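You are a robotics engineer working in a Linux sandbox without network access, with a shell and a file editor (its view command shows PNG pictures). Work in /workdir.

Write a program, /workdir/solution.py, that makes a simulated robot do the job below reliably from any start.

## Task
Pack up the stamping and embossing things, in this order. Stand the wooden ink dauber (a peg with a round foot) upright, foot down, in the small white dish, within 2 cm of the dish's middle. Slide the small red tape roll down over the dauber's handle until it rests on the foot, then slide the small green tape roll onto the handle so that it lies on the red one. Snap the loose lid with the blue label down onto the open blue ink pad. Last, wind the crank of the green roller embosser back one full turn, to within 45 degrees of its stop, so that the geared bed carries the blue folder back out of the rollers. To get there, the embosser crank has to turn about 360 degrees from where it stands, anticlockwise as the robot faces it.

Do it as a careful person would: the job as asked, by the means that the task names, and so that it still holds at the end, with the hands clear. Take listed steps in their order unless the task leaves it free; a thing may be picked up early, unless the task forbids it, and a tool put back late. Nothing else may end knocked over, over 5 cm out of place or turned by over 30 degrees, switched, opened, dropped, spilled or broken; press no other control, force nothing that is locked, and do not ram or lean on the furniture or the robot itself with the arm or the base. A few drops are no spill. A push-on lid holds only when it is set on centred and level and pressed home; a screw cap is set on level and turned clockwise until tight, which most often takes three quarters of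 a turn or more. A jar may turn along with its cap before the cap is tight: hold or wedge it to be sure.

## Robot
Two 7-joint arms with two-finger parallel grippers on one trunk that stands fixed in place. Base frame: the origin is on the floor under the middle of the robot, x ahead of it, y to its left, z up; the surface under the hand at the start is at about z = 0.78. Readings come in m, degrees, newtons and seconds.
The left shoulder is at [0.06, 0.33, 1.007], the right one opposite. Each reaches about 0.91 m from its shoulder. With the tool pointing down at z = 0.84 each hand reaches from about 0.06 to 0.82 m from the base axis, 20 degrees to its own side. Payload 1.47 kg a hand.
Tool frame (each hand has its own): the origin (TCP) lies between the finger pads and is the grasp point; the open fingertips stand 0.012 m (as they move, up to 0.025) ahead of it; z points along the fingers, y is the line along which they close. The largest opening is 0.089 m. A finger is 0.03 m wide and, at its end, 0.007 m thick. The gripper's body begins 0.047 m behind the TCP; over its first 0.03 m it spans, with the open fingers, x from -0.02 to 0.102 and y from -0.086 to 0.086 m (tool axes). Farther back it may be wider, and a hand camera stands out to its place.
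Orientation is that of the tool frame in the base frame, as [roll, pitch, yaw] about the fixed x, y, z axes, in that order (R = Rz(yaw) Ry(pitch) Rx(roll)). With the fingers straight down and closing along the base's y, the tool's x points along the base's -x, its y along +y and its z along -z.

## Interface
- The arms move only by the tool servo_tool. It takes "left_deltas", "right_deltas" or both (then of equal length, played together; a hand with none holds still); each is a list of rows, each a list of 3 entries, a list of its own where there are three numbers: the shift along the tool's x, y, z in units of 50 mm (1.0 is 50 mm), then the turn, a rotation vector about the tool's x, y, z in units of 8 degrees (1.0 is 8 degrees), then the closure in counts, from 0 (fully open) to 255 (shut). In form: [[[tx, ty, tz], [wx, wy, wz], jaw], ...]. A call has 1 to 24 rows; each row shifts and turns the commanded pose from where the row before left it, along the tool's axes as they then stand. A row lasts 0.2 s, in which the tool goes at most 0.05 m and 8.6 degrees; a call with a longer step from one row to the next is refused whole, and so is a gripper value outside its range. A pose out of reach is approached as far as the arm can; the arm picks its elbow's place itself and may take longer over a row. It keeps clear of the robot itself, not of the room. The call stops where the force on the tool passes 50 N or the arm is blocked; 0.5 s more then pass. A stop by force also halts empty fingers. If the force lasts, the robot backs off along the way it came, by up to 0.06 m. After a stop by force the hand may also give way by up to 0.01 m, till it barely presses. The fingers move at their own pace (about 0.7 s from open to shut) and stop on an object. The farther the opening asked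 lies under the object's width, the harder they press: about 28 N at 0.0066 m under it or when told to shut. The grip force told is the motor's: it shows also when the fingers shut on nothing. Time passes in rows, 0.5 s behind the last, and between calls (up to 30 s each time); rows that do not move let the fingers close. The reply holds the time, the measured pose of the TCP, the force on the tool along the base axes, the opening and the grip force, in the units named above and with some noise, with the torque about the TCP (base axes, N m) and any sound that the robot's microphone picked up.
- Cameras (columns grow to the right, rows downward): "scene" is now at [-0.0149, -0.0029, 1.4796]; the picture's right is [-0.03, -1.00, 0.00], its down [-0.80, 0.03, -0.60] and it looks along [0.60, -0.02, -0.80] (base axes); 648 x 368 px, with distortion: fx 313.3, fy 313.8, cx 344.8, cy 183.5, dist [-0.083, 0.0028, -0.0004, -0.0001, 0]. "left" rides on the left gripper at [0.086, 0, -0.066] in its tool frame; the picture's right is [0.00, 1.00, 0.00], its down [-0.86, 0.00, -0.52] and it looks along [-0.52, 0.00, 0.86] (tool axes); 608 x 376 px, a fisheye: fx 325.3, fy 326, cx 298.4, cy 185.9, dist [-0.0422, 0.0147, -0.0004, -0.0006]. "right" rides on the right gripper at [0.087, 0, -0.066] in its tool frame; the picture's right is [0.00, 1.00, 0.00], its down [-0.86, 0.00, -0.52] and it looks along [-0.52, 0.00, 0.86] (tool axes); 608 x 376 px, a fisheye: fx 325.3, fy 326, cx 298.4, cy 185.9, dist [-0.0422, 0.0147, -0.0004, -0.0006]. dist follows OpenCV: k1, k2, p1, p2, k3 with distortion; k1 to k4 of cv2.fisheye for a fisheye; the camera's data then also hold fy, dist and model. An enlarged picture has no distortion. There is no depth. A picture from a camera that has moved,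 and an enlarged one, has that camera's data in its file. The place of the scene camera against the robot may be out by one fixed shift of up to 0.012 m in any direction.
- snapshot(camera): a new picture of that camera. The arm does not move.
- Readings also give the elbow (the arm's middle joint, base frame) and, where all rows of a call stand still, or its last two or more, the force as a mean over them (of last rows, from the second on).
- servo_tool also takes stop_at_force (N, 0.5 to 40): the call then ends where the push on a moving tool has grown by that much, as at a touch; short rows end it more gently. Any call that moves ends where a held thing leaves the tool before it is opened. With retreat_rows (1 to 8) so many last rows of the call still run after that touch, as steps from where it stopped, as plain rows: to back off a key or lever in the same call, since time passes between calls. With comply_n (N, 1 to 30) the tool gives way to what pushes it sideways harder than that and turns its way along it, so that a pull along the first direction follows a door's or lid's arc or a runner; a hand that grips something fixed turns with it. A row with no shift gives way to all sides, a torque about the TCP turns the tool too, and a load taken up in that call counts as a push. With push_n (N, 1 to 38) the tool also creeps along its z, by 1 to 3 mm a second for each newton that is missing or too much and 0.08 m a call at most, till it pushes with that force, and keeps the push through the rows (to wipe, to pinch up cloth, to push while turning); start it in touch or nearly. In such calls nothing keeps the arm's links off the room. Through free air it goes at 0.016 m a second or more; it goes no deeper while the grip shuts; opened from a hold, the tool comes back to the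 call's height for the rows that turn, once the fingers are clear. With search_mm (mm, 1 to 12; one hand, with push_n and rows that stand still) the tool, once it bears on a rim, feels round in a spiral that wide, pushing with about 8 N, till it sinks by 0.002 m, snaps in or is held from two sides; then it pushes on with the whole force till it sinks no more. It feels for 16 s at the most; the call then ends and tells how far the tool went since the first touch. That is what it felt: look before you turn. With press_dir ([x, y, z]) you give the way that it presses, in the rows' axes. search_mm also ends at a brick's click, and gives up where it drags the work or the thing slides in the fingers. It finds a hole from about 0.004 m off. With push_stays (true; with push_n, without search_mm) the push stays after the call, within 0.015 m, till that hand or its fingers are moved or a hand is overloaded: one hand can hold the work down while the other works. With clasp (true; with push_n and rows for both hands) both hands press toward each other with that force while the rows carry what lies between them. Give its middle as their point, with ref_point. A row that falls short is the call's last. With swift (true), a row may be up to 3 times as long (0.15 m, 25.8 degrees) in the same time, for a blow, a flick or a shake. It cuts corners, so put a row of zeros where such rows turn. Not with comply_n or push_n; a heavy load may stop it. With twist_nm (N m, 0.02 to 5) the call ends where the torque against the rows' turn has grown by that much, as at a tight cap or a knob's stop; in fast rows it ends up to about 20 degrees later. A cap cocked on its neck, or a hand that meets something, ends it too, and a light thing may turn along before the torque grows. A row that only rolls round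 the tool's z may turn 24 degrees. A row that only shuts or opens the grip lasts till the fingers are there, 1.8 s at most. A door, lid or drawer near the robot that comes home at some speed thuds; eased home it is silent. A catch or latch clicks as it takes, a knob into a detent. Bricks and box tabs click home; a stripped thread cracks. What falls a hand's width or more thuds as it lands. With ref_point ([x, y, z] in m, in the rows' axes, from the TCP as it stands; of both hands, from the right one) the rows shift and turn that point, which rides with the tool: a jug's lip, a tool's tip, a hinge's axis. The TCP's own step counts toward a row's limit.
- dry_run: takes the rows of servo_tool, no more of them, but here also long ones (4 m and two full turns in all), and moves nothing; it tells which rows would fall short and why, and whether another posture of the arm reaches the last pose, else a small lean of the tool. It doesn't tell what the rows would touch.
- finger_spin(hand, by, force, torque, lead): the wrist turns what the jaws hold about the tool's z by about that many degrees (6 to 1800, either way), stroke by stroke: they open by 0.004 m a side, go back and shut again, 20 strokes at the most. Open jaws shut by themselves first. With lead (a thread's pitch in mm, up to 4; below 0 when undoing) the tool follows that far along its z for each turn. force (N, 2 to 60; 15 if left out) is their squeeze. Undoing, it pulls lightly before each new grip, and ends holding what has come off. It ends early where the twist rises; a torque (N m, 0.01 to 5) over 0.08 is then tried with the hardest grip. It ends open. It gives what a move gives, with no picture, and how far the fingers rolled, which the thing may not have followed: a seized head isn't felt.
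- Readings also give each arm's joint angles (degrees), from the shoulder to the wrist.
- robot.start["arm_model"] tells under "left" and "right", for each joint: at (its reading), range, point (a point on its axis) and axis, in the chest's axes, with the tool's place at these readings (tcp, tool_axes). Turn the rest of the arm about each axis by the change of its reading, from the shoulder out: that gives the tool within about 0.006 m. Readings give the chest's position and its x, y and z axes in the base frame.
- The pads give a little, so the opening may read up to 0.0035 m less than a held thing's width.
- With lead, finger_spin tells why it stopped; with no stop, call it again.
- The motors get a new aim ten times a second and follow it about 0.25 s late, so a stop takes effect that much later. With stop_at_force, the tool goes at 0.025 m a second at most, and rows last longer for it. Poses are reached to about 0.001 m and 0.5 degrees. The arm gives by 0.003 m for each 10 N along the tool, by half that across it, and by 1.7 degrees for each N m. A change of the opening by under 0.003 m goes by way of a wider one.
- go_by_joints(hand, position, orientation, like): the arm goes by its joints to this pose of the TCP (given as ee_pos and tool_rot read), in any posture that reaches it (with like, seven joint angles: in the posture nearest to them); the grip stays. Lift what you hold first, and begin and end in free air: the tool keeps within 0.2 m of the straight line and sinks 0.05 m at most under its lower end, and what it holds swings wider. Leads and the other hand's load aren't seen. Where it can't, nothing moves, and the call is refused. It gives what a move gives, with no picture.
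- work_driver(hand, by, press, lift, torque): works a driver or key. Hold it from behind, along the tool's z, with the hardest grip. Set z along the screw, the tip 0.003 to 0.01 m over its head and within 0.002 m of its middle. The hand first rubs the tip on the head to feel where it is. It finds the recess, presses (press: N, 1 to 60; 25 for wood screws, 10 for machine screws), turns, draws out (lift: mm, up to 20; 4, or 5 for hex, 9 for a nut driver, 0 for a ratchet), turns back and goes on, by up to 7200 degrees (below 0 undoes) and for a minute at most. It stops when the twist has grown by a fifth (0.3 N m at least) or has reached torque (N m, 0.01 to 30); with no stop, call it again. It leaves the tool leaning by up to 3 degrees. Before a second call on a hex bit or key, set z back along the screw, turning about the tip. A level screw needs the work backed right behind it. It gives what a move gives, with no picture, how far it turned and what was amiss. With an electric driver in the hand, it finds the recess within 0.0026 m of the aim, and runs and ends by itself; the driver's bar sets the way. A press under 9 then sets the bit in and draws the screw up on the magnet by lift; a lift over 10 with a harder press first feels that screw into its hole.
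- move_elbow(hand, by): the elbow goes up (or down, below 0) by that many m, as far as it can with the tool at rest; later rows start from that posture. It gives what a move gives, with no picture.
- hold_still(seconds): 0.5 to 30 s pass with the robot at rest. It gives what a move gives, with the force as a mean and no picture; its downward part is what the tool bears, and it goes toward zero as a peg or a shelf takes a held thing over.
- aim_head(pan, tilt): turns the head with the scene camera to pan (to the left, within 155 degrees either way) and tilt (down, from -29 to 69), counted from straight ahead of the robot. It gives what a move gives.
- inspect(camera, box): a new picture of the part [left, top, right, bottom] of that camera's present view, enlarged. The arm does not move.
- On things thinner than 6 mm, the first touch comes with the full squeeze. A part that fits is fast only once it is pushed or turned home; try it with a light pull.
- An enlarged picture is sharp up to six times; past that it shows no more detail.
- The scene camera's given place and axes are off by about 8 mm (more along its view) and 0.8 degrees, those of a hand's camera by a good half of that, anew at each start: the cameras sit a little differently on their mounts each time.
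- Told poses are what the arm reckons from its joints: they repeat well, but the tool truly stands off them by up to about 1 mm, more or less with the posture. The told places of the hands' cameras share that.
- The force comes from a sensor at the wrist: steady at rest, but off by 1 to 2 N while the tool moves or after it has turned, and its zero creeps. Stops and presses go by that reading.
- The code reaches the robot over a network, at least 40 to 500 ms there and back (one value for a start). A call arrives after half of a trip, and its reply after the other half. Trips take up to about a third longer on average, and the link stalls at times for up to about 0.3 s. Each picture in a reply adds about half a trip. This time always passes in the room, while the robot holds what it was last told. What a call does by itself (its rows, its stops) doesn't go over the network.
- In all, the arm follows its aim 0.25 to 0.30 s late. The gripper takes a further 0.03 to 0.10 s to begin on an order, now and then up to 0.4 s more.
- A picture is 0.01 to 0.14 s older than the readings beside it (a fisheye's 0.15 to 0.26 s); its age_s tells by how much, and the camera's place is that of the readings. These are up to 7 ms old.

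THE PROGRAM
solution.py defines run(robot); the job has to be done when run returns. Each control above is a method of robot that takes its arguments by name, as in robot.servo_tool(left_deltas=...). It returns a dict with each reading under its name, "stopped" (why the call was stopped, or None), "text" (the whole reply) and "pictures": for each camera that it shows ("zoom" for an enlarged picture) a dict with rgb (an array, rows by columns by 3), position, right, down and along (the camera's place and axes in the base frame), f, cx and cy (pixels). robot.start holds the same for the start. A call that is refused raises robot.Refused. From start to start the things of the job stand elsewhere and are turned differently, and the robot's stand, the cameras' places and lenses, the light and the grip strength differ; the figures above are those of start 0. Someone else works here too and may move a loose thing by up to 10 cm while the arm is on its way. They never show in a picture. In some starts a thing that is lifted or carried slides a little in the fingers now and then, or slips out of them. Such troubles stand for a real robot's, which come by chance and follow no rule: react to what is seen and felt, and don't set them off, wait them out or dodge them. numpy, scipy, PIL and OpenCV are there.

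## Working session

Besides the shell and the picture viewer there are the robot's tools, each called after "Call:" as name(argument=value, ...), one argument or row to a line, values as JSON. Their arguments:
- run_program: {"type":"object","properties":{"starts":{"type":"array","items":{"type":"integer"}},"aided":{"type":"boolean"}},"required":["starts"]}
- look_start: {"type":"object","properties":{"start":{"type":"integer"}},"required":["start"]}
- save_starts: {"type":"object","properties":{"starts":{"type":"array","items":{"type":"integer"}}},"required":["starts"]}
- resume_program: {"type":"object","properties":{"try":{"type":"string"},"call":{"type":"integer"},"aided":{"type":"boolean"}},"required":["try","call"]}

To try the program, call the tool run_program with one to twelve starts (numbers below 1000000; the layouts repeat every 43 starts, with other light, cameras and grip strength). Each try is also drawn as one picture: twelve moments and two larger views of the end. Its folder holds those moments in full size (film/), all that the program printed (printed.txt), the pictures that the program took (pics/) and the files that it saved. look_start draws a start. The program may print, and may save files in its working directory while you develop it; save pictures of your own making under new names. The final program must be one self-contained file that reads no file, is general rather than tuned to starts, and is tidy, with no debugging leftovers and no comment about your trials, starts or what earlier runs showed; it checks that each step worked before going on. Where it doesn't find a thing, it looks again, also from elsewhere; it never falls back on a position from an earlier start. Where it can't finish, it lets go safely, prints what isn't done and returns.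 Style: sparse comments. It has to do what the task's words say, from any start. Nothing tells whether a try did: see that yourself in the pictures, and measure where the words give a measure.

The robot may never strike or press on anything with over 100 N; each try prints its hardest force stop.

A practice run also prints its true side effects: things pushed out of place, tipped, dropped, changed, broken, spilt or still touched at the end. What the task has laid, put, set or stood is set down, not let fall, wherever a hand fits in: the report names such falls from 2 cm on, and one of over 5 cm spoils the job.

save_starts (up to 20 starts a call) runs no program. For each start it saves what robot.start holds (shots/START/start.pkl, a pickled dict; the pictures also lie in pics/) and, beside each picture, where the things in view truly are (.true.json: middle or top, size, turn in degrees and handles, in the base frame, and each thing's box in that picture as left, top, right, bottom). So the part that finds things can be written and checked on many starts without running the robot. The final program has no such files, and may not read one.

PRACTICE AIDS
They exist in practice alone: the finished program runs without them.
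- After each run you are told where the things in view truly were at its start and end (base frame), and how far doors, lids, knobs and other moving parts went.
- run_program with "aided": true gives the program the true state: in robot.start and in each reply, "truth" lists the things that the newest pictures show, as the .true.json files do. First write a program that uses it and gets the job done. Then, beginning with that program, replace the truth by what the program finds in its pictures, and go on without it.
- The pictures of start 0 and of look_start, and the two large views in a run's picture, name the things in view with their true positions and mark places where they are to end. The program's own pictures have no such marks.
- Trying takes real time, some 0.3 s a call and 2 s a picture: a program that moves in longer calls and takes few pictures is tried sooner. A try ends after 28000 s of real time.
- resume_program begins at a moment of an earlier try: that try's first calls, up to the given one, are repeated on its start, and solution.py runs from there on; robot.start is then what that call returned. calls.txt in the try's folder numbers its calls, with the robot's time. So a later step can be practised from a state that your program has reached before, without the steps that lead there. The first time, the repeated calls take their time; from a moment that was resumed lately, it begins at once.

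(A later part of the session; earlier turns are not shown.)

Call:
run_program(
  starts=[88,92,93,94,96,97,99,101,107,120],
  aided=false,
)

```text
start 88: the program ran to its end; ended at 261 s after 157 calls; force stops 0; side effects: none; picture: runs/019_start88/film.png
truly, at the start (base frame, m): ink dauber middle [0.5, -0.18, 0.816], turned -90.0 degrees; bead dish top [0.54, -0.03, 0.784], turned -90.0 degrees; washi tape roll middle [0.37, -0.07, 0.79], turned -90.0 degrees; washi tape roll middle [0.37, -0.23, 0.79], turned -90.0 degrees; ink pad middle [0.42, 0.1, 0.787], turned -90.0 degrees; embosser crank middle [0.883, 0.18, 0.835], turned to 360.2 degrees (shut 0.0, open 1080.0); filming light switch middle [0.5, 0.131, 1.257], slid to -0.0 (shut 0.0, open 0.01); sorting dish middle [0.54, -0.03, 0.794], turned -90.0 degrees; ink pad lid middle [0.42, 0.23, 0.785], turned -90.0 degrees
truly, at the end (base frame, m): ink dauber middle [0.54, -0.03, 0.82], turned -77.0 degrees; bead dish top [0.54, -0.03, 0.784], turned -90.0 degrees; washi tape roll middle [0.54, -0.03, 0.808], turned -98.0 degrees; washi tape roll middle [0.54, -0.03, 0.828], turned -76.0 degrees; ink pad middle [0.42, 0.1, 0.787], turned -90.0 degrees; embosser crank middle [0.883, 0.189, 0.836], turned to 12.9 degrees (shut 0.0, open 1080.0); ink pad lid middle [0.42, 0.1, 0.793], turned -90.0 degrees; card offcut middle [0.575, 0.266, 0.784], turned -83.0 degrees; card offcut middle [0.575, 0.242, 0.784], turned -87.0 degrees; scrap tray middle [0.575, 0.23, 0.792], turned -90.0 degrees; card offcut middle [0.575, 0.218, 0.784], turned -91.0 degrees; card offcut middle [0.575, 0.194, 0.784], turned -95.0 degrees; card panel middle [0.66, 0.31, 0.78], turned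 -93.0 degrees; sorting dish middle [0.54, -0.03, 0.794], turned -90.0 degrees; card insert middle [0.72, 0.435, 0.78], turned -90.0 degrees; wax pick middle [0.637, -0.387, 0.79], turned 99.0 degrees
truly, parts that move: embosser crank turns from 0 (shut) to 1080 (open) degrees: 360.2 at the start, 12.9 to 361.2 on the way, 12.9 at the end; filming light switch slides from 0 (shut) to 10 (open) mm: -0 at the start, -0 to -0 on the way, -0 at the end; ribbon bow turns from -9 (shut) to 60 (open) degrees: -4.5 at the start, -4.5 to -4.5 on the way, -4.5 at the end; ribbon bow turns from -4 (shut) to 60 (open) degrees: 0 at the start, 0 to 0 on the way, 0 at the end; card front turns from 0 (shut) to 172 (open) degrees: -0 at the start, -0 to -0 on the way, -0 at the end; embossing folder turns from 0 (shut) to 115 (open) degrees: -0 at the start, -0 to -0 on the way, -0 at the end; embosser bed slides from 0 (shut) to 194 (open) mm: 64.7 at the start, 2.3 to 64.9 on the way, 2.3 at the end; punch lever turns from 0 (shut) to 16 (open) degrees: -0 at the start, -0 to -0 on the way, -0 at the end
Setback: the ink pad is not where it was.
Setback: the ink pad is not where it was.
All steps are done.

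start 92: the program ran to its end; ended at 237 s after 142 calls; force stops 0; side effects: none; picture: runs/019_start92/film.png
truly, at the start (base frame, m): ink dauber middle [0.55, -0.13, 0.816], turned -90.0 degrees; bead dish top [0.59, 0.02, 0.784], turned -90.0 degrees; washi tape roll middle [0.42, -0.02, 0.79], turned -90.0 degrees; washi tape roll middle [0.42, -0.18, 0.79], turned -90.0 degrees; ink pad middle [0.47, 0.15, 0.787], turned -90.0 degrees; embosser crank middle [0.933, 0.23, 0.835], turned to 360.2 degrees (shut 0.0, open 1080.0); filming light switch middle [0.55, 0.181, 1.257], slid to -0.0 (shut 0.0, open 0.01); ink pad lid middle [0.47, 0.28, 0.785], turned -90.0 degrees; card offcut middle [0.625, 0.244, 0.784], turned -95.0 degrees; scrap tray middle [0.625, 0.28, 0.792], turned -90.0 degrees; card offcut middle [0.625, 0.268, 0.784], turned -91.0 degrees; card offcut middle [0.625, 0.292, 0.784], turned -87.0 degrees; card offcut middle [0.625, 0.316, 0.784], turned -83.0 degrees; sorting dish middle [0.59, 0.02, 0.794], turned -90.0 degrees
truly, at the end (base frame, m): ink dauber middle [0.589, 0.02, 0.82], turned -79.0 degrees; bead dish top [0.59, 0.02, 0.784], turned -90.0 degrees; washi tape roll middle [0.589, 0.02, 0.808], turned -84.0 degrees; washi tape roll middle [0.589, 0.019, 0.828], turned -63.0 degrees; ink pad middle [0.472, 0.151, 0.787], turned -90.0 degrees; embosser crank middle [0.933, 0.242, 0.837], turned to 17.7 degrees (shut 0.0, open 1080.0); ink pad lid middle [0.472, 0.151, 0.793], turned -90.0 degrees; scrap tray middle [0.625, 0.28, 0.792], turned -90.0 degrees; card offcut middle [0.625, 0.292, 0.784], turned -87.0 degrees; card offcut middle [0.625, 0.316, 0.784], turned -83.0 degrees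; card offcut middle [0.625, 0.268, 0.784], turned -91.0 degrees; card offcut middle [0.625, 0.244, 0.784], turned -95.0 degrees; card panel middle [0.71, 0.36, 0.78], turned -93.0 degrees; sorting dish middle [0.59, 0.02, 0.794], turned -90.0 degrees
truly, parts that move: embosser crank turns from 0 (shut) to 1080 (open) degrees: 360.2 at the start, 17.7 to 363.3 on the way, 17.7 at the end; filming light switch slides from 0 (shut) to 10 (open) mm: -0 at the start, -0 to -0 on the way, -0 at the end; ribbon bow turns from -9 (shut) to 60 (open) degrees: -4.5 at the start, -4.5 to -4.5 on the way, -4.5 at the end; ribbon bow turns from -4 (shut) to 60 (open) degrees: 0 at the start, 0 to 0 on the way, 0 at the end; card front turns from 0 (shut) to 172 (open) degrees: -0 at the start, -0 to -0 on the way, -0 at the end; embossing folder turns from 0 (shut) to 115 (open) degrees: -0 at the start, -0 to -0 on the way, -0 at the end; embosser bed slides from 0 (shut) to 194 (open) mm: 64.7 at the start, 3.2 to 65.3 on the way, 3.2 at the end; punch lever turns from 0 (shut) to 16 (open) degrees: -0 at the start, -0 to -0 on the way, -0 at the end
All steps are done.

start 93: the program ran to its end; ended at 255 s after 138 calls; force stops 0; side effects: none; picture: runs/019_start93/film.png
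truly, at the start (base frame, m): ink dauber middle [0.55, -0.08, 0.816], turned -90.0 degrees; bead dish top [0.59, 0.07, 0.784], turned -90.0 degrees; washi tape roll middle [0.42, 0.03, 0.79], turned -90.0 degrees; washi tape roll middle [0.42, -0.13, 0.79], turned -90.0 degrees; ink pad middle [0.47, 0.2, 0.787], turned -90.0 degrees; embosser crank middle [0.933, 0.28, 0.835], turned to 360.2 degrees (shut 0.0, open 1080.0); filming light switch middle [0.55, 0.231, 1.257], slid to -0.0 (shut 0.0, open 0.01); ink pad lid middle [0.47, 0.33, 0.785], turned -90.0 degrees; card offcut middle [0.625, 0.294, 0.784], turned -95.0 degrees; card offcut middle [0.625, 0.318, 0.784], turned -91.0 degrees; scrap tray middle [0.625, 0.33, 0.792], turned -90.0 degrees; card offcut middle [0.625, 0.342, 0.784], turned -87.0 degrees; sorting dish middle [0.59, 0.07, 0.794], turned -90.0 degrees; card offcut middle [0.625, 0.366, 0.784], turned -83.0 degrees
truly, at the end (base frame, m): ink dauber middle [0.589, 0.07, 0.82], turned -80.0 degrees; bead dish top [0.59, 0.07, 0.784], turned -90.0 degrees; washi tape roll middle [0.589, 0.07, 0.808], turned -83.0 degrees; washi tape roll middle [0.59, 0.07, 0.828], turned -82.0 degrees; ink pad middle [0.47, 0.2, 0.787], turned -90.0 degrees; embosser crank middle [0.933, 0.287, 0.835], turned to 10.1 degrees (shut 0.0, open 1080.0); ink pad lid middle [0.47, 0.2, 0.793], turned 90.0 degrees; scrap tray middle [0.625, 0.33, 0.792], turned -90.0 degrees; card offcut middle [0.625, 0.318, 0.784], turned -91.0 degrees; card offcut middle [0.625, 0.294, 0.784], turned -95.0 degrees; card offcut middle [0.625, 0.342, 0.784], turned -87.0 degrees; card offcut middle [0.625, 0.366, 0.784], turned -83.0 degrees; sorting dish middle [0.59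, 0.07, 0.794], turned -90.0 degrees; card panel middle [0.71, 0.41, 0.78], turned -93.0 degrees; filming light switch middle [0.55, 0.231, 1.257], slid to -0.0 (shut 0.0, open 0.01)
truly, parts that move: embosser crank turns from 0 (shut) to 1080 (open) degrees: 360.2 at the start, 10.1 to 360.2 on the way, 10.1 at the end; filming light switch slides from 0 (shut) to 10 (open) mm: -0 at the start, -0 to -0 on the way, -0 at the end; ribbon bow turns from -9 (shut) to 60 (open) degrees: -4.5 at the start, -4.5 to -4.5 on the way, -4.5 at the end; ribbon bow turns from -4 (shut) to 60 (open) degrees: 0 at the start, 0 to 0 on the way, 0 at the end; card front turns from 0 (shut) to 172 (open) degrees: -0 at the start, -0 to -0 on the way, -0 at the end; embossing folder turns from 0 (shut) to 115 (open) degrees: -0 at the start, -0 to -0 on the way, -0 at the end; embosser bed slides from 0 (shut) to 194 (open) mm: 64.7 at the start, 1.8 to 64.7 on the way, 1.8 at the end; punch lever turns from 0 (shut) to 16 (open) degrees: -0 at the start, -0 to -0 on the way, -0 at the end
All steps are done.

start 94: the program ran to its end; ended at 259 s after 157 calls; force stops 0; side effects: none; picture: runs/019_start94/film.png
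truly, at the start (base frame, m): ink dauber middle [0.45, -0.23, 0.816], turned -90.0 degrees; bead dish top [0.49, -0.08, 0.784], turned -90.0 degrees; washi tape roll middle [0.32, -0.12, 0.79], turned -90.0 degrees; washi tape roll middle [0.32, -0.28, 0.79], turned -90.0 degrees; ink pad middle [0.37, 0.05, 0.787], turned -90.0 degrees; embosser crank middle [0.833, 0.13, 0.835], turned to 360.2 degrees (shut 0.0, open 1080.0); sorting dish middle [0.49, -0.08, 0.794], turned -90.0 degrees; ink pad lid middle [0.37, 0.18, 0.785], turned -90.0 degrees
truly, at the end (base frame, m): ink dauber middle [0.489, -0.08, 0.82], turned -74.0 degrees; bead dish top [0.49, -0.08, 0.784], turned -90.0 degrees; washi tape roll middle [0.489, -0.08, 0.808], turned -114.0 degrees; washi tape roll middle [0.489, -0.08, 0.828], turned -11.0 degrees; ink pad middle [0.37, 0.049, 0.787], turned -90.0 degrees; embosser crank middle [0.833, 0.138, 0.835], turned to 11.6 degrees (shut 0.0, open 1080.0); card offcut middle [0.525, 0.216, 0.784], turned -83.0 degrees; card offcut middle [0.525, 0.192, 0.784], turned -87.0 degrees; scrap tray middle [0.525, 0.18, 0.792], turned -90.0 degrees; card offcut middle [0.525, 0.168, 0.784], turned -91.0 degrees; ink pad lid middle [0.37, 0.049, 0.793], turned -90.0 degrees; card offcut middle [0.525, 0.144, 0.784], turned -95.0 degrees; card panel middle [0.61, 0.26, 0.78], turned -93.0 degrees; wax pick middle [0.587, -0.437, 0.79], turned 99.0 degrees; card insert middle [0.67, 0.385, 0.78], turned -90.0 degrees; card panel middle [0.71, 0.26, 0.78], turned -86.0 degrees
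truly, parts that move: embosser crank turns from 0 (shut) to 1080 (open) degrees: 360.2 at the start, 11.6 to 360.7 on the way, 11.6 at the end; card front turns from 0 (shut) to 172 (open) degrees: -0 at the start, -0 to -0 on the way, -0 at the end; ribbon bow turns from -4 (shut) to 60 (open) degrees: 0 at the start, 0 to 0 on the way, 0 at the end; ribbon bow turns from -9 (shut) to 60 (open) degrees: -4.5 at the start, -4.5 to -4.5 on the way, -4.5 at the end; ribbon bow turns from -4 (shut) to 60 (open) degrees: 0 at the start, 0 to 0 on the way, 0 at the end; embossing folder turns from 0 (shut) to 115 (open) degrees: -0 at the start, -0 to -0 on the way, -0 at the end; embosser bed slides from 0 (shut) to 194 (open) mm: 64.7 at the start, 2.1 to 64.8 on the way, 2.1 at the end; punch lever turns from 0 (shut) to 16 (open) degrees: -0 at the start, -0 to -0 on the way, -0 at the end
Setback: the ink pad is not where it was.
Setback: the ink pad is not where it was.
All steps are done.

start 96: the program ran to its end; ended at 264 s after 161 calls; force stops 0; side effects: none; picture: runs/019_start96/film.png
truly, at the start (base frame, m): ink dauber middle [0.55, -0.18, 0.816], turned -90.0 degrees; bead dish top [0.59, -0.03, 0.784], turned -90.0 degrees; washi tape roll middle [0.42, -0.07, 0.79], turned -90.0 degrees; washi tape roll middle [0.42, -0.23, 0.79], turned -90.0 degrees; ink pad middle [0.47, 0.1, 0.787], turned -90.0 degrees; embosser crank middle [0.933, 0.18, 0.835], turned to 360.2 degrees (shut 0.0, open 1080.0); filming light switch middle [0.55, 0.131, 1.257], slid to -0.0 (shut 0.0, open 0.01); ink pad lid middle [0.47, 0.23, 0.785], turned -90.0 degrees; sorting dish middle [0.59, -0.03, 0.794], turned -90.0 degrees
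truly, at the end (base frame, m): ink dauber middle [0.59, -0.03, 0.82], turned -77.0 degrees; bead dish top [0.59, -0.03, 0.784], turned -90.0 degrees; washi tape roll middle [0.59, -0.03, 0.808], turned -96.0 degrees; washi tape roll middle [0.589, -0.03, 0.828], turned -76.0 degrees; ink pad middle [0.471, 0.099, 0.787], turned -90.0 degrees; embosser crank middle [0.933, 0.188, 0.835], turned to 11.3 degrees (shut 0.0, open 1080.0); ink pad lid middle [0.471, 0.099, 0.793], turned -90.0 degrees; card offcut middle [0.625, 0.266, 0.784], turned -83.0 degrees; card offcut middle [0.625, 0.242, 0.784], turned -87.0 degrees; scrap tray middle [0.625, 0.23, 0.792], turned -90.0 degrees; card offcut middle [0.625, 0.218, 0.784], turned -91.0 degrees; card offcut middle [0.625, 0.194, 0.784], turned -95.0 degrees; card panel middle [0.71, 0.31, 0.78], turned -93.0 degrees; sorting dish middle [0.59, -0.03, 0.794], turned -90.0 degrees; card insert middle [0.77, 0.435, 0.78], turned -90.0 degrees; wax pick middle [0.687, -0.387, 0.79], turned 99.0 degrees
truly, parts that move: embosser crank turns from 0 (shut) to 1080 (open) degrees: 360.2 at the start, 11.3 to 360.6 on the way, 11.3 at the end; filming light switch slides from 0 (shut) to 10 (open) mm: -0 at the start, -0 to -0 on the way, -0 at the end; ribbon bow turns from -9 (shut) to 60 (open) degrees: -4.5 at the start, -4.5 to -4.5 on the way, -4.5 at the end; ribbon bow turns from -4 (shut) to 60 (open) degrees: 0 at the start, 0 to 0 on the way, 0 at the end; card front turns from 0 (shut) to 172 (open) degrees: -0 at the start, -0 to -0 on the way, -0 at the end; embossing folder turns from 0 (shut) to 115 (open) degrees: -0 at the start, -0 to -0 on the way, -0 at the end; embosser bed slides from 0 (shut) to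 194 (open) mm: 64.7 at the start, 2 to 64.8 on the way, 2 at the end; punch lever turns from 0 (shut) to 16 (open) degrees: -0 at the start, -0 to -0 on the way, -0 at the end
Setback: the ink pad is not where it was.
Setback: the ink pad is not where it was.
All steps are done.

start 97: the program ran to its end; ended at 272 s after 145 calls; force stops 0; side effects: none; picture: runs/019_start97/film.png
truly, at the start (base frame, m): ink dauber middle [0.5, -0.23, 0.816], turned -90.0 degrees; bead dish top [0.54, -0.08, 0.784], turned -90.0 degrees; washi tape roll middle [0.37, -0.12, 0.79], turned -90.0 degrees; washi tape roll middle [0.37, -0.28, 0.79], turned -90.0 degrees; ink pad middle [0.42, 0.05, 0.787], turned -90.0 degrees; embosser crank middle [0.883, 0.13, 0.835], turned to 360.2 degrees (shut 0.0, open 1080.0); filming light switch middle [0.5, 0.081, 1.257], slid to -0.0 (shut 0.0, open 0.01); ink pad lid middle [0.42, 0.18, 0.785], turned -90.0 degrees; scrap tray middle [0.575, 0.18, 0.792], turned -90.0 degrees; card offcut middle [0.575, 0.144, 0.784], turned -95.0 degrees; card offcut middle [0.575, 0.168, 0.784], turned -91.0 degrees; card offcut middle [0.575, 0.192, 0.784], turned -87.0 degrees; card offcut middle [0.575, 0.216, 0.784], turned -83.0 degrees; sorting dish middle [0.54, -0.08, 0.794], turned -90.0 degrees
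truly, at the end (base frame, m): ink dauber middle [0.54, -0.08, 0.82], turned -75.0 degrees; bead dish top [0.54, -0.08, 0.784], turned -90.0 degrees; washi tape roll middle [0.54, -0.08, 0.808], turned -96.0 degrees; washi tape roll middle [0.538, -0.081, 0.828], turned -72.0 degrees; ink pad middle [0.421, 0.05, 0.787], turned -90.0 degrees; embosser crank middle [0.883, 0.14, 0.836], turned to 13.4 degrees (shut 0.0, open 1080.0); ink pad lid middle [0.421, 0.05, 0.793], turned -90.0 degrees; card offcut middle [0.575, 0.216, 0.784], turned -83.0 degrees; card offcut middle [0.575, 0.192, 0.784], turned -87.0 degrees; scrap tray middle [0.575, 0.18, 0.792], turned -90.0 degrees; card offcut middle [0.575, 0.168, 0.784], turned -91.0 degrees; card offcut middle [0.575, 0.144, 0.784], turned -95.0 degrees; card panel middle [0.66, 0.26, 0.78], turned -93.0 degrees; wax pick middle [0.637, -0.437, 0.79], turned 99.0 degrees; sorting dish middle [0.54, -0.08, 0.794], turned -90.0 degrees; card insert middle [0.72, 0.385, 0.78], turned -90.0 degrees
truly, parts that move: embosser crank turns from 0 (shut) to 1080 (open) degrees: 360.2 at the start, 13.4 to 361.8 on the way, 13.4 at the end; filming light switch slides from 0 (shut) to 10 (open) mm: -0 at the start, -0 to -0 on the way, -0 at the end; ribbon bow turns from -9 (shut) to 60 (open) degrees: -4.5 at the start, -4.5 to -4.5 on the way, -4.5 at the end; ribbon bow turns from -4 (shut) to 60 (open) degrees: 0 at the start, 0 to 0 on the way, 0 at the end; card front turns from 0 (shut) to 172 (open) degrees: -0 at the start, -0 to -0 on the way, -0 at the end; embossing folder turns from 0 (shut) to 115 (open) degrees: -0 at the start, -0 to -0 on the way, -0 at the end; embosser bed slides from 0 (shut) to 194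 (open) mm: 64.7 at the start, 2.4 to 65 on the way, 2.4 at the end; punch lever turns from 0 (shut) to 16 (open) degrees: -0 at the start, -0 to -0 on the way, -0 at the end
Setback: the lid is not where it was.
All steps are done.

start 99: the program ran to its end; ended at 248 s after 143 calls; force stops 0; side effects: none; picture: runs/019_start99/film.png
truly, at the start (base frame, m): ink dauber middle [0.5, -0.08, 0.816], turned -90.0 degrees; bead dish top [0.54, 0.07, 0.784], turned -90.0 degrees; washi tape roll middle [0.37, 0.03, 0.79], turned -90.0 degrees; washi tape roll middle [0.37, -0.13, 0.79], turned -90.0 degrees; ink pad middle [0.42, 0.2, 0.787], turned -90.0 degrees; embosser crank middle [0.883, 0.28, 0.835], turned to 360.2 degrees (shut 0.0, open 1080.0); filming light switch middle [0.5, 0.231, 1.257], slid to -0.0 (shut 0.0, open 0.01); ink pad lid middle [0.42, 0.33, 0.785], turned -90.0 degrees; card offcut middle [0.575, 0.294, 0.784], turned -95.0 degrees; scrap tray middle [0.575, 0.33, 0.792], turned -90.0 degrees; card offcut middle [0.575, 0.318, 0.784], turned -91.0 degrees; sorting dish middle [0.54, 0.07, 0.794], turned -90.0 degrees; card offcut middle [0.575, 0.342, 0.784], turned -87.0 degrees; card offcut middle [0.575, 0.366, 0.784], turned -83.0 degrees
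truly, at the end (base frame, m): ink dauber middle [0.541, 0.068, 0.82], turned -79.0 degrees; bead dish top [0.54, 0.07, 0.784], turned -90.0 degrees; washi tape roll middle [0.541, 0.068, 0.808], turned -39.0 degrees; washi tape roll middle [0.541, 0.068, 0.828], turned -81.0 degrees; ink pad middle [0.421, 0.2, 0.787], turned -90.0 degrees; embosser crank middle [0.883, 0.291, 0.836], turned to 15.8 degrees (shut 0.0, open 1080.0); ink pad lid middle [0.421, 0.2, 0.793], turned -90.0 degrees; scrap tray middle [0.575, 0.33, 0.792], turned -90.0 degrees; card offcut middle [0.575, 0.318, 0.784], turned -91.0 degrees; card offcut middle [0.575, 0.294, 0.784], turned -95.0 degrees; card offcut middle [0.575, 0.342, 0.784], turned -87.0 degrees; card offcut middle [0.575, 0.366, 0.784], turned -83.0 degrees; sorting dish middle [0.54, 0.07, 0.794], turned -90.0 degrees; card panel middle [0.66, 0.41, 0.78], turned -93.0 degrees; card panel middle [0.76, 0.41, 0.78], turned -86.0 degrees; filming light switch middle [0.5, 0.231, 1.257], slid to -0.0 (shut 0.0, open 0.01)
truly, parts that move: embosser crank turns from 0 (shut) to 1080 (open) degrees: 360.2 at the start, 15.8 to 363.6 on the way, 15.8 at the end; filming light switch slides from 0 (shut) to 10 (open) mm: -0 at the start, -0 to -0 on the way, -0 at the end; ribbon bow turns from -9 (shut) to 60 (open) degrees: -4.5 at the start, -4.5 to -4.5 on the way, -4.5 at the end; ribbon bow turns from -4 (shut) to 60 (open) degrees: 0 at the start, 0 to 0 on the way, 0 at the end; card front turns from 0 (shut) to 172 (open) degrees: -0 at the start, -0 to -0 on the way, -0 at the end; embossing folder turns from 0 (shut) to 115 (open) degrees: -0 at the start, -0 to -0 on the way, -0 at the end; embosser bed slides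 from 0 (shut) to 194 (open) mm: 64.7 at the start, 2.8 to 65.3 on the way, 2.8 at the end; punch lever turns from 0 (shut) to 16 (open) degrees: -0 at the start, -0 to -0 on the way, -0 at the end
All steps are done.

start 101: the program ran to its end; ended at 373 s after 198 calls; force stops 0; side effects: none; picture: runs/019_start101/film.png
truly, at the start (base frame, m): ink dauber middle [0.55, -0.23, 0.816], turned -90.0 degrees; bead dish top [0.59, -0.08, 0.784], turned -90.0 degrees; washi tape roll middle [0.42, -0.12, 0.79], turned -90.0 degrees; washi tape roll middle [0.42, -0.28, 0.79], turned -90.0 degrees; ink pad middle [0.47, 0.05, 0.787], turned -90.0 degrees; embosser crank middle [0.933, 0.13, 0.835], turned to 360.2 degrees (shut 0.0, open 1080.0); filming light switch middle [0.55, 0.081, 1.257], slid to -0.0 (shut 0.0, open 0.01); ink pad lid middle [0.47, 0.18, 0.785], turned -90.0 degrees; card offcut middle [0.625, 0.144, 0.784], turned -95.0 degrees; scrap tray middle [0.625, 0.18, 0.792], turned -90.0 degrees; card offcut middle [0.625, 0.168, 0.784], turned -91.0 degrees; sorting dish middle [0.59, -0.08, 0.794], turned -90.0 degrees; card offcut middle [0.625, 0.192, 0.784], turned -87.0 degrees; card offcut middle [0.625, 0.216, 0.784], turned -83.0 degrees
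truly, at the end (base frame, m): ink dauber middle [0.588, -0.08, 0.82], turned -93.0 degrees; bead dish top [0.591, -0.079, 0.784], turned -91.0 degrees; washi tape roll middle [0.588, -0.08, 0.808], turned -95.0 degrees; washi tape roll middle [0.588, -0.08, 0.828], turned -72.0 degrees; ink pad middle [0.475, 0.05, 0.787], turned -90.0 degrees; embosser crank middle [0.933, 0.14, 0.836], turned to 14.1 degrees (shut 0.0, open 1080.0); ink pad lid middle [0.475, 0.05, 0.793], turned -90.0 degrees; card offcut middle [0.625, 0.216, 0.784], turned -83.0 degrees; card offcut middle [0.625, 0.192, 0.784], turned -87.0 degrees; scrap tray middle [0.625, 0.18, 0.792], turned -90.0 degrees; card offcut middle [0.625, 0.168, 0.784], turned -91.0 degrees; card offcut middle [0.625, 0.144, 0.784], turned -95.0 degrees; card panel middle [0.71, 0.26, 0.78], turned -93.0 degrees; sorting dish middle [0.591, -0.079, 0.794], turned -91.0 degrees; wax pick middle [0.687, -0.437, 0.79], turned 99.0 degrees; card insert middle [0.77, 0.385, 0.78], turned -90.0 degrees
truly, parts that move: embosser crank turns from 0 (shut) to 1080 (open) degrees: 360.2 at the start, 14.1 to 362.8 on the way, 14.1 at the end; filming light switch slides from 0 (shut) to 10 (open) mm: -0 at the start, -0 to -0 on the way, -0 at the end; ribbon bow turns from -9 (shut) to 60 (open) degrees: -4.5 at the start, -4.5 to -4.5 on the way, -4.5 at the end; ribbon bow turns from -4 (shut) to 60 (open) degrees: 0 at the start, 0 to 0 on the way, 0 at the end; card front turns from 0 (shut) to 172 (open) degrees: -0 at the start, -0 to -0 on the way, -0 at the end; embossing folder turns from 0 (shut) to 115 (open) degrees: -0 at the start, -0 to -0 on the way, -0 at the end; embosser bed slides from 0 (shut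) to 194 (open) mm: 64.7 at the start, 2.5 to 65.2 on the way, 2.5 at the end; punch lever turns from 0 (shut) to 16 (open) degrees: -0 at the start, -0 to -0 on the way, -0 at the end
Setback: stopped in row 11 (right hand): the held thing left the tool; the commanded pose is now the measured one.
Setback: the ink pad is not where it was.
Setback: the ink pad is not where it was.
All steps are done.

start 107: the program ran to its end; ended at 248 s after 145 calls; force stops 0; side effects: none; picture: runs/019_start107/film.png
truly, at the start (base frame, m): ink dauber middle [0.5, -0.28, 0.816], turned -90.0 degrees; bead dish top [0.54, -0.13, 0.784], turned -90.0 degrees; washi tape roll middle [0.37, -0.17, 0.79], turned -90.0 degrees; washi tape roll middle [0.37, -0.33, 0.79], turned -90.0 degrees; ink pad middle [0.42, 0.0, 0.787], turned -90.0 degrees; embosser crank middle [0.883, 0.08, 0.835], turned to 360.2 degrees (shut 0.0, open 1080.0); filming light switch middle [0.5, 0.031, 1.257], slid to -0.0 (shut 0.0, open 0.01); ink pad lid middle [0.42, 0.13, 0.785], turned -90.0 degrees; sorting dish middle [0.54, -0.13, 0.794], turned -90.0 degrees; scrap tray middle [0.575, 0.13, 0.792], turned -90.0 degrees; card offcut middle [0.575, 0.094, 0.784], turned -95.0 degrees; card offcut middle [0.575, 0.118, 0.784], turned -91.0 degrees; card offcut middle [0.575, 0.142, 0.784], turned -87.0 degrees; card offcut middle [0.575, 0.166, 0.784], turned -83.0 degrees; card panel middle [0.66, 0.21, 0.78], turned -93.0 degrees; wax pick middle [0.637, -0.487, 0.79], turned 99.0 degrees
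truly, at the end (base frame, m): ink dauber middle [0.539, -0.13, 0.82], turned -74.0 degrees; bead dish top [0.54, -0.13, 0.784], turned -90.0 degrees; washi tape roll middle [0.539, -0.13, 0.808], turned -96.0 degrees; washi tape roll middle [0.539, -0.13, 0.828], turned -68.0 degrees; ink pad middle [0.421, 0.0, 0.787], turned -90.0 degrees; embosser crank middle [0.883, 0.087, 0.835], turned to 9.9 degrees (shut 0.0, open 1080.0); card offcut middle [0.575, 0.166, 0.784], turned -83.0 degrees; card offcut middle [0.575, 0.142, 0.784], turned -87.0 degrees; ink pad lid middle [0.421, 0.0, 0.793], turned -89.0 degrees; scrap tray middle [0.575, 0.13, 0.792], turned -90.0 degrees; card offcut middle [0.575, 0.118, 0.784], turned -91.0 degrees; card offcut middle [0.575, 0.094, 0.784], turned -95.0 degrees; card panel middle [0.66, 0.21, 0.78], turned -93.0 degrees; wax pick middle [0.637, -0.487, 0.79], turned 99.0 degrees; card insert middle [0.72, 0.335, 0.78], turned -90.0 degrees; card panel middle [0.76, 0.21, 0.78], turned -86.0 degrees
truly, parts that move: embosser crank turns from 0 (shut) to 1080 (open) degrees: 360.2 at the start, 9.9 to 360.2 on the way, 9.9 at the end; filming light switch slides from 0 (shut) to 10 (open) mm: -0 at the start, -0 to -0 on the way, -0 at the end; ribbon bow turns from -9 (shut) to 60 (open) degrees: -4.5 at the start, -4.5 to -4.5 on the way, -4.5 at the end; ribbon bow turns from -4 (shut) to 60 (open) degrees: 0 at the start, 0 to 0 on the way, 0 at the end; card front turns from 0 (shut) to 172 (open) degrees: -0 at the start, -0 to -0 on the way, -0 at the end; embossing folder turns from 0 (shut) to 115 (open) degrees: -0 at the start, -0 to -0 on the way, -0 at the end; embosser bed slides from 0 (shut) to 194 (open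) mm: 64.7 at the start, 1.8 to 64.7 on the way, 1.8 at the end; punch lever turns from 0 (shut) to 16 (open) degrees: -0 at the start, -0 to -0 on the way, -0 at the end
Setback: the ink pad is not where it was.
All steps are done.

start 120: the program ran to its end; ended at 544 s after 340 calls; force stops 1, the hardest at 50 N; side effects: none; picture: runs/019_start120/film.png
truly, at the start (base frame, m): ink dauber middle [0.55, -0.28, 0.816], turned -90.0 degrees; bead dish top [0.59, -0.13, 0.784], turned -90.0 degrees; washi tape roll middle [0.42, -0.17, 0.79], turned -90.0 degrees; washi tape roll middle [0.42, -0.33, 0.79], turned -90.0 degrees; ink pad middle [0.47, 0.0, 0.787], turned -90.0 degrees; embosser crank middle [0.933, 0.08, 0.835], turned to 360.2 degrees (shut 0.0, open 1080.0); filming light switch middle [0.55, 0.031, 1.257], slid to -0.0 (shut 0.0, open 0.01); ink pad lid middle [0.47, 0.13, 0.785], turned -90.0 degrees
truly, at the end (base frame, m): ink dauber middle [0.591, -0.131, 0.82], turned -75.0 degrees; bead dish top [0.59, -0.13, 0.784], turned -90.0 degrees; washi tape roll middle [0.591, -0.131, 0.808], turned -49.0 degrees; washi tape roll middle [0.589, -0.131, 0.828], turned -57.0 degrees; ink pad middle [0.47, 0.0, 0.787], turned -90.0 degrees; embosser crank middle [0.933, 0.05, 0.847], turned to 314.1 degrees (shut 0.0, open 1080.0); ink pad lid middle [0.47, 0.0, 0.793], turned -90.0 degrees; card offcut middle [0.625, 0.166, 0.784], turned -83.0 degrees; card offcut middle [0.625, 0.142, 0.784], turned -87.0 degrees; scrap tray middle [0.625, 0.13, 0.792], turned -90.0 degrees; card offcut middle [0.625, 0.118, 0.784], turned -91.0 degrees; card offcut middle [0.625, 0.094, 0.784], turned -95.0 degrees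; card panel middle [0.71, 0.21, 0.78], turned -93.0 degrees; wax pick middle [0.687, -0.487, 0.79], turned 99.0 degrees; card insert middle [0.77, 0.335, 0.78], turned -90.0 degrees
truly, parts that move: embosser crank turns from 0 (shut) to 1080 (open) degrees: 360.2 at the start, 309.7 to 364 on the way, 314.1 at the end; filming light switch slides from 0 (shut) to 10 (open) mm: -0 at the start, -0 to -0 on the way, -0 at the end; ribbon bow turns from -9 (shut) to 60 (open) degrees: -4.5 at the start, -4.5 to -4.5 on the way, -4.5 at the end; ribbon bow turns from -4 (shut) to 60 (open) degrees: 0 at the start, 0 to 0 on the way, 0 at the end; card front turns from 0 (shut) to 172 (open) degrees: -0 at the start, -0 to -0 on the way, -0 at the end; embossing folder turns from 0 (shut) to 115 (open) degrees: -0 at the start, -0 to -0 on the way, -0 at the end; embosser bed slides from 0 (shut) to 194 (open) mm: 64.7 at the start, 55.6 to 65.4 on the way, 56.4 at the end
Setback: the green roll is not where it was.
Setback: the lid is not where it was.
Setback: the lid is not where it was.
Setback: the ink pad is not where it was.
Setback: the ink pad is not where it was.
Setback: the lid is not where it was.
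Setback: stopped in row 5 (left hand): the force on the tool changed by as much as was asked; the commanded pose now lies on the row's line, as far along as the tool got.
Setback: stopped in row 6 (left hand): the held thing left the tool; the commanded pose is now the measured one.
Setback: stopped in row 4 (left hand): the force on the tool changed by as much as was asked; the commanded pose now lies on the row's line, as far along as the tool got.
Setback: stopped in row 5 (left hand): the held thing left the tool; the commanded pose is now the measured one.
Setback: stopped in row 4 (left hand): the force on the tool changed by as much as was asked; the commanded pose now lies on the row's line, as far along as the tool got.
Setback: stopped in row 4 (left hand): the held thing left the tool; the commanded pose is now the measured one.
Setback: stopped in row 6 (left hand): the held thing left the tool; the commanded pose is now the measured one.
Setback: stopped in row 5 (left hand): the held thing left the tool; the commanded pose is now the measured one.
Setback: the fingers missed the crank's handle.
Setback: stopped in row 4 (left hand): the held thing left the tool; the commanded pose is now the measured one.
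Setback: the fingers missed the crank's handle.
Setback: the fingers missed the crank's handle.
Not done: the crank wound back.
```

View /workdir/runs/019_start120/film.png

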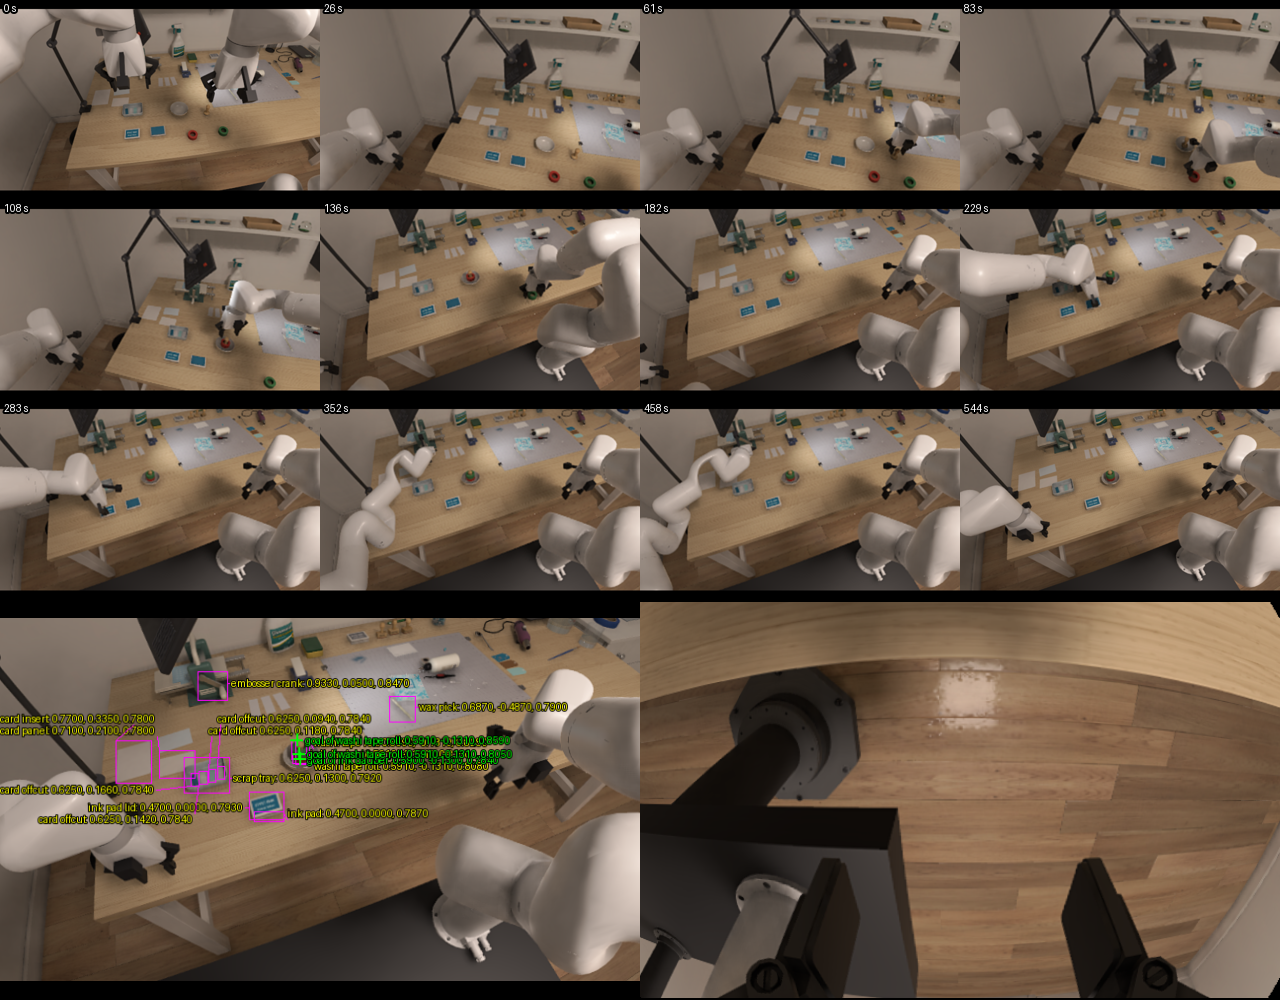

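```bash
cd /workdir; sed -n 345,675p solution.py
```

```text
            pixel, middle = centres[blob], carry(rest, thing.middle)
            for _ in range(2):
                place = shifted(rest, view.on_plane(pixel, middle[2]) - middle)
                answer = cv2.filter2D(crop, -1, stencil(view, thing, place, shrink, 32),
                                      borderType=cv2.BORDER_CONSTANT)
                _, score, _, peak = cv2.minMaxLoc(answer)
                pixel = corner + (np.array(peak) + 0.5) / shrink - 0.5
            options.append((score, shifted(rest, view.on_plane(pixel, middle[2]) - middle)))
        found += [options[0]] + sorted(options[1:], key=lambda option: -option[0])[:1]
    return [place for score, place in sorted(found, key=lambda option: -option[0])[:5] if score > 0.3]


def lettering_fits(view, thing, place):
    """Tells the lid's lettered label from the plain felt of the pad."""
    if thing.lettered is None:
        return True
    top = thing.body[:, 2].max()
    grid = [(x, y, top) for x in np.linspace(-0.026, 0.026, 40) for y in np.linspace(-0.016, 0.016, 25)]
    pixels = view.project(carry(place, grid))
    pixels = pixels[view.shows(pixels)]
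    if len(pixels) < 50:
        return False
    ground, letters = np.percentile(sample(view.colours[0], pixels), [25, 93]) + 0.1
    return (letters > 1.4 * ground) == thing.lettered


def find(view, thing, hint=None, free=FLAT, least=0.55):
    """The thing's pose and how well it fits; (None, 0) if the picture doesn't show it."""
    best = None, 0.0
    for starts in ([] if hint is None else [hint], None):
        for start in guesses(view, thing) if starts is None else starts:
            place, match = refine(view, thing, start, FLAT)
            if free != FLAT:
                place, match = refine(view, thing, place, free, 0.003)
            if match > max(best[1], least) and lettering_fits(view, thing, place):
                best = place, match
        if not thing.rests or best[1] > 0.8 and tilt(best[0]) < 10:
            break
    if best[0] is None and thing in OTHER_LOOKS:
        other, least = OTHER_LOOKS[thing]
        place, match = find(view, other, hint, free, least)
        return place, 0.7 * match
    return best


def crank_angle(view, embosser):
    """Where the crank points: degrees anticlockwise from straight down, seen from the front."""
    angles = np.arange(360)
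    spokes = np.c_[np.zeros(360), -np.sin(np.radians(angles)), -np.cos(np.radians(angles))]
    green = view.likeness(EMBOSSER)
    steel = 1 - np.mean([sample(green, view.project(carry(embosser, CRANK_HUB + r * spokes)))
                         for r in (0.018, 0.021, 0.024)], axis=0)
    smooth = gaussian_filter1d(steel, 15, mode="wrap")
    if smooth.max() < 0.6 or np.median(steel) > 0.5:
        raise Setback("the crank's arm is not to be seen")
    offsets = wrap(angles - np.argmax(smooth))
    return np.argmax(smooth) + np.mean(offsets[(np.abs(offsets) < 40) & (steel > 0.5)])


# ---------------------------------------------------------------- the hands

WIDEST, JAW_STEP = 0.0888, 0.000349
PARK_JOINTS = [-44, -35, 0, 160, 0, 56, -44]


def fingertips(opening):
    """How far the fingertips stand ahead of the TCP."""
    return np.interp(opening, [0, 0.019, 0.033, 0.051, 0.068, 0.078, 0.089],
                     [0.0242, 0.0252, 0.0247, 0.0226, 0.019, 0.0165, 0.012])


def clearance(tool, opening, points):
    """The gap between the points and the space that the hand sweeps on its way to this pose."""
    local = carry(np.linalg.inv(tool), points)
    local[:, 1] = np.abs(local[:, 1])
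    half = opening / 2
    finger = (-0.016, half, -1), (0.016, half + 0.012, fingertips(opening))
    knuckle = (-0.02, half, -1), (0.02, half + 0.04, -0.015)
    body = (-0.02, 0, -1), (0.125, 0.086, -0.047)
    return min(np.linalg.norm(local - np.clip(local, *box), axis=1).min() for box in (finger, knuckle, body))


def enlarge(robot, camera, way, angle):
    """An enlarged picture round a direction in the camera's axes."""
    lens = robot.start["pictures"][camera]
    size = np.array(lens["rgb"].shape[1::-1])
    off = np.linalg.norm(way[:2]) + 1e-9
    pixel = [lens["cx"], lens["cy"]] + lens["f"] * np.arctan2(off, way[2]) * way[:2] / off
    half = lens["f"] * angle
    box = np.r_[np.clip(pixel - half, 0, size - 80), np.clip(pixel + half, 80, size)]
    return robot.inspect(camera=camera, box=[int(side) for side in box])["pictures"]["zoom"]


class Hand:
    """One arm with its gripper and camera."""

    def __init__(self, robot, side):
        self.robot, self.side, self.reply = robot, side, robot.start
        self.shoulder = np.array([0.06, 0.33 if side == "left" else -0.33, 1.007])
        self.aim, self.jaw, self.heard = self.pose, 0, ""
        self.camera = np.linalg.inv(self.pose) @ camera_pose(robot.start["pictures"][side])
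        self.wood = wood_tint(robot.start["pictures"][side])
        self.mount, self.calibrated = np.eye(4), False
        self.load, self.grip, self.source = None, None, None

    def reading(self, name):
        return self.reply[f"{self.side}_{name}"]

    @property
    def pose(self):
        axes = Rotation.from_euler("xyz", self.reading("tool_rot"), degrees=True).as_matrix()
        return pose(self.reading("ee_pos"), axes)

    def azimuth(self, frame):
        return heading(frame[:3, 3] - self.shoulder)

    def rows(self, targets, step):
        rows, now = [], self.aim
        for target in targets:
            shift, axes = target[:3, 3] - now[:3, 3], now[:3, :3]
            spin = Rotation.from_matrix(axes.T @ target[:3, :3]).as_rotvec(degrees=True)
            count = int(np.ceil(max(np.linalg.norm(shift) / step, np.linalg.norm(spin) / 7)))
            for _ in range(count):
                rows.append([(axes.T @ shift / count / 0.05).tolist(), (spin / count / 8).tolist(), self.jaw])
                axes = axes @ Rotation.from_rotvec(spin / count, degrees=True).as_matrix()
            now = target
        return rows

    def follow(self, targets, step=0.04, rest=0, **options):
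        """Moves through the poses; gives the reason if the move was stopped."""
        rows = self.rows(targets, step) + rest * [[[0, 0, 0], [0, 0, 0], self.jaw]]
        for first in range(0, len(rows), 24):
            self.reply = self.robot.servo_tool(**{f"{self.side}_deltas": rows[first:first + 24]}, **options)
            self.heard += "".join(line for line in self.reply["text"].splitlines() if "heard" in line)
            if self.reply["stopped"]:
                self.aim = self.pose
                return self.reply["stopped"]
        self.aim = targets[-1] if targets else self.aim
        return None

    def go(self, *targets):
        """Moves through free air and settles at the last pose."""
        for path in (targets, targets[-1:]):
            start = self.aim[:3, 3]
            stopped = self.follow(path, rest=2)
            if stopped:
                if "left the tool" not in stopped:
                    back = (start - self.aim[:3, 3]) * [1, 1, 0]
                    self.follow([shifted(self.aim, back * min(1, 0.03 / (np.linalg.norm(back) + 1e-9)))])
                raise Setback(stopped)
            if np.linalg.norm(self.pose[:3, 3] - self.aim[:3, 3]) < 0.004:
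                return
            self.aim = self.pose
        raise Setback(f"the {self.side} hand does not reach that far")

    def feel(self, target, force):
        """Moves slowly and ends at a touch."""
        return self.follow([target], 0.004, stop_at_force=force)

    def swing(self, target, joints):
        angles = Rotation.from_matrix(target[:3, :3]).as_euler("xyz", degrees=True)
        self.reply = self.robot.go_by_joints(hand=self.side, position=target[:3, 3].tolist(),
                                             orientation=angles.tolist(), like=joints)
        self.aim = self.pose
        self.go(target)

    def lower_elbow(self, height):
        excess = self.reading("elbow")[2] - height
        if excess > 0.02:
            self.reply = self.robot.move_elbow(hand=self.side, by=-excess)

    def open(self, width):
        self.jaw = int(np.clip((WIDEST - width) / JAW_STEP, 0, 255))
        self.follow([], rest=1)

    def holds(self, thing):
        return abs(self.reading("grip_width") - thing.width) < 0.007 and self.reading("grasp_force") > 2

    def take(self, thing, grip, source):
        self.heard = ""
        self.open(0)
        if not self.holds(thing):
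            raise Setback(f"the fingers missed the {thing.name}")
        self.load, self.grip, self.source = thing, grip, source

    def look(self, point, reach, past_load=True):
        """A view of what lies within reach of the point, with the fingers and their load screened off."""
        way = carry(np.linalg.inv(self.pose @ self.camera), point)
        picture = enlarge(self.robot, self.side, way, np.arctan2(reach, np.linalg.norm(way)))
        view = View(picture, self.wood, self.mount)
        view.tool = camera_pose(picture) @ np.linalg.inv(self.camera)
        half, tip = self.reading("grip_width") / 2, fingertips(self.reading("grip_width"))
        for side in (-1, 1):
            view.screen(carry(view.tool, [(x, side * (half + y), tip + z) for x in (-0.016, 0.016) for y, z in
                                          ((-0.001, 0.001), (0.009, 0.001), (-0.001, -0.045), (0.028, -0.045))]))
        if self.load and past_load:
            view.screen(carry(view.tool @ self.grip, self.load.body))
        return view


# ---------------------------------------------------------------- the job

HEAD = np.array([0, 0, 1.48])
SURVEY = [(0.45, -0.17), (0.45, 0.18), (0.9, 0.2), (0.8, -0.2), (0.4, -0.5), (0.4, 0.5), (0.25, 0)]
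ATTEMPTS = 12
CRANK_TURN, CRANK_ENOUGH = 350, 330
CRANK_SQUEEZE = 0.0031  # light enough for the handle to turn between the pads

# For each thing to be placed: what it goes on, and its height above the bench when it is there.
SEATS = {DAUBER: (DISH, DISH_FLOOR), RED: (KNOB, DISH_FLOOR + DAUBER_FOOT),
         GREEN: (KNOB, DISH_FLOOR + DAUBER_FOOT + ROLL_HEIGHT), LID: (PAD, PAD_RIM)}
# For each thing that can fall over: where on its axis it is held to be moved, where to be stood up,
# and how far the hand may then lean.
FALLEN = {DAUBER: (0.035, 0.062, 66), RED: (0.01, 0.01, 40), GREEN: (0.01, 0.01, 40)}
BACK_LEAN = -24


class Job:
    def __init__(self, robot):
        self.robot = robot
        self.hands = self.stacker, self.closer = Hand(robot, "right"), Hand(robot, "left")
        self.wood = wood_tint(robot.start["pictures"]["scene"])
        self.places, self.last_seen, self.misses, self.bumps = {}, {}, Counter(), []
        self.seen_close, self.free_spot = set(), None
        self.crank_start, self.wound = None, 0
        self.troubles = Setback, robot.Refused, ValueError, cv2.error

    # Finding things

    def survey(self, *things):
        """Looks over the bench with the head, the hands out of the way."""
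        for hand in self.hands:
            self.park(hand)
        matches = dict.fromkeys(things, 0.0)
        for spot in SURVEY:
            way = np.r_[spot, TABLE] - HEAD
            dip = np.degrees(np.arctan2(-way[2], np.linalg.norm(way[:2])))
            self.robot.aim_head(pan=heading(way), tilt=min(dip, 68))
            view = View(enlarge(self.robot, "scene", Z, 0.34), self.wood)
            for thing in things:
                place, match = find(view, thing)
                if match > matches[thing] and self.plausible(thing, place):
                    self.places[thing], matches[thing] = place, match
                    self.seen_close.discard(thing)
            if min(matches.values()) > 0.75:
                return

    def plausible(self, thing, place):
        """Whether a sighting is within reach, and not too far from where the thing went missing."""
        reach = min(apart(place, pose(hand.shoulder)) for hand in self.hands)
        return (reach < (1.05 if thing is EMBOSSER else 0.75)
                and apart(place, self.last_seen.get(thing, place)) < (0.35 if thing in SEATS else 0.16))

    def where(self, thing):
        if thing not in self.places:
            self.survey(thing)
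        if thing not in self.places:
            raise Setback(f"the {thing.name} is not to be found")
        return self.places[thing]

    def sight(self, hand, thing, free=FLAT):
        """Finds the thing with the hand's camera, first where it was last seen, then round about."""
        last = self.last_seen[thing] = self.places.pop(thing)
        size = np.linalg.norm(thing.body - thing.middle, axis=1).max()
        for reach in (size + 0.025, size + 0.12):
            place, _ = find(hand.look(carry(last, thing.middle), reach), thing, last, free)
            if place is not None and self.plausible(thing, place):
                self.places[thing] = place
                self.seen_close.add(thing)
                return place
        self.misses[thing] += 1
        raise Setback(f"the {thing.name} is not where it was")

    def calibrate(self, hand, thing):
        """Finds how the hand's camera is off on its mount, by looking at one thing from three sides."""
        self.approach(hand, thing)
        bearing = hand.azimuth(self.places[thing])
        terms, seen = [], []
        for swing in (60, 0, -60):
            self.hover(hand, pose(self.places[thing][:3, 3], tool_axes(bearing + swing)))
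            seen.append(self.sight(hand, thing, LEVEL)[:3, 3] - TABLE * Z)
            terms.append(np.c_[-(hand.pose @ hand.camera)[:3, :3], X, Y])
        answer = np.linalg.lstsq(np.vstack(terms), np.hstack(seen), rcond=None)[0]
        if np.abs(np.vstack(terms) @ answer - np.hstack(seen)).max() > 0.002 or np.abs(answer[:3]).max() > 0.015:
            raise Setback(f"the views of the {thing.name} disagree")
        hand.mount, hand.calibrated = pose(answer[:3]), True

    # Moving over the bench

    def obstacles(self, *but):
        """Points of the known things; one that seems to lie on its side may yet stand."""
        bodies = []
        for thing, place in self.places.items():
            if thing not in but:
                upright = at_height(pose(carry(place, thing.middle), turn(Z, heading(place[:3, 0]))), TABLE)
                bodies += [carry(place, thing.body), carry(upright if tilt(place) > 25 else place, thing.body)]
        return np.vstack([*bodies, *self.bumps, np.zeros(3)])

    def safe_height(self, hand, start, end):
        """The lowest TCP height at which the hand and its load pass over everything on this way."""
        points = self.obstacles(hand.load)
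        way = np.linspace(start[:2, 3], end[:2, 3], 20)
        near = np.linalg.norm(points[:, None, :2] - way, axis=2).min(axis=1) < 0.07
        hang = 0.025
        if hand.load:
            hang = max(hang, *(-carry(pose(axes=tool[:3, :3]) @ hand.grip, hand.load.body)[:, 2].min()
                               for tool in (start, end)))
        return max([TABLE + 0.04, *points[near, 2] + 0.015]) + hang

    def hover(self, hand, tool):
        """Takes the hand to just above this pose, over whatever stands in between."""
        start, level = hand.aim, self.safe_height(hand, hand.aim, tool)
        path = [at_height(start, max(level, start[2, 3]))]
        first, last = heading(start[:3, 0]), heading(tool[:3, 0])
        if abs(last - first) > 150:
            path.append(turned(path[0], turn(Z, (last - first) / 2), path[0][:3, 3]))
        hand.go(*path, at_height(tool, level), at_height(tool, self.safe_height(hand, tool, tool)))

    def rise(self, hand):
        hand.go(at_height(hand.aim, max(hand.aim[2, 3], self.safe_height(hand, hand.aim, hand.aim))))

    def park(self, hand):
        spot = pose((0.26, np.copysign(0.52, hand.shoulder[1]), 0.9), tool_axes(0))
        if apart(hand.aim, spot) < 0.01:
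            return
        if hand.aim[2, 3] > 1:
            back = pose((0.25, hand.aim[1, 3], hand.aim[2, 3]), hand.aim[:3, :3])
            hand.go(back, pose((0.25, hand.shoulder[1], 1.08), hand.aim[:3, :3]))
            hand.swing(spot, PARK_JOINTS)
        else:
            self.rise(hand)
```

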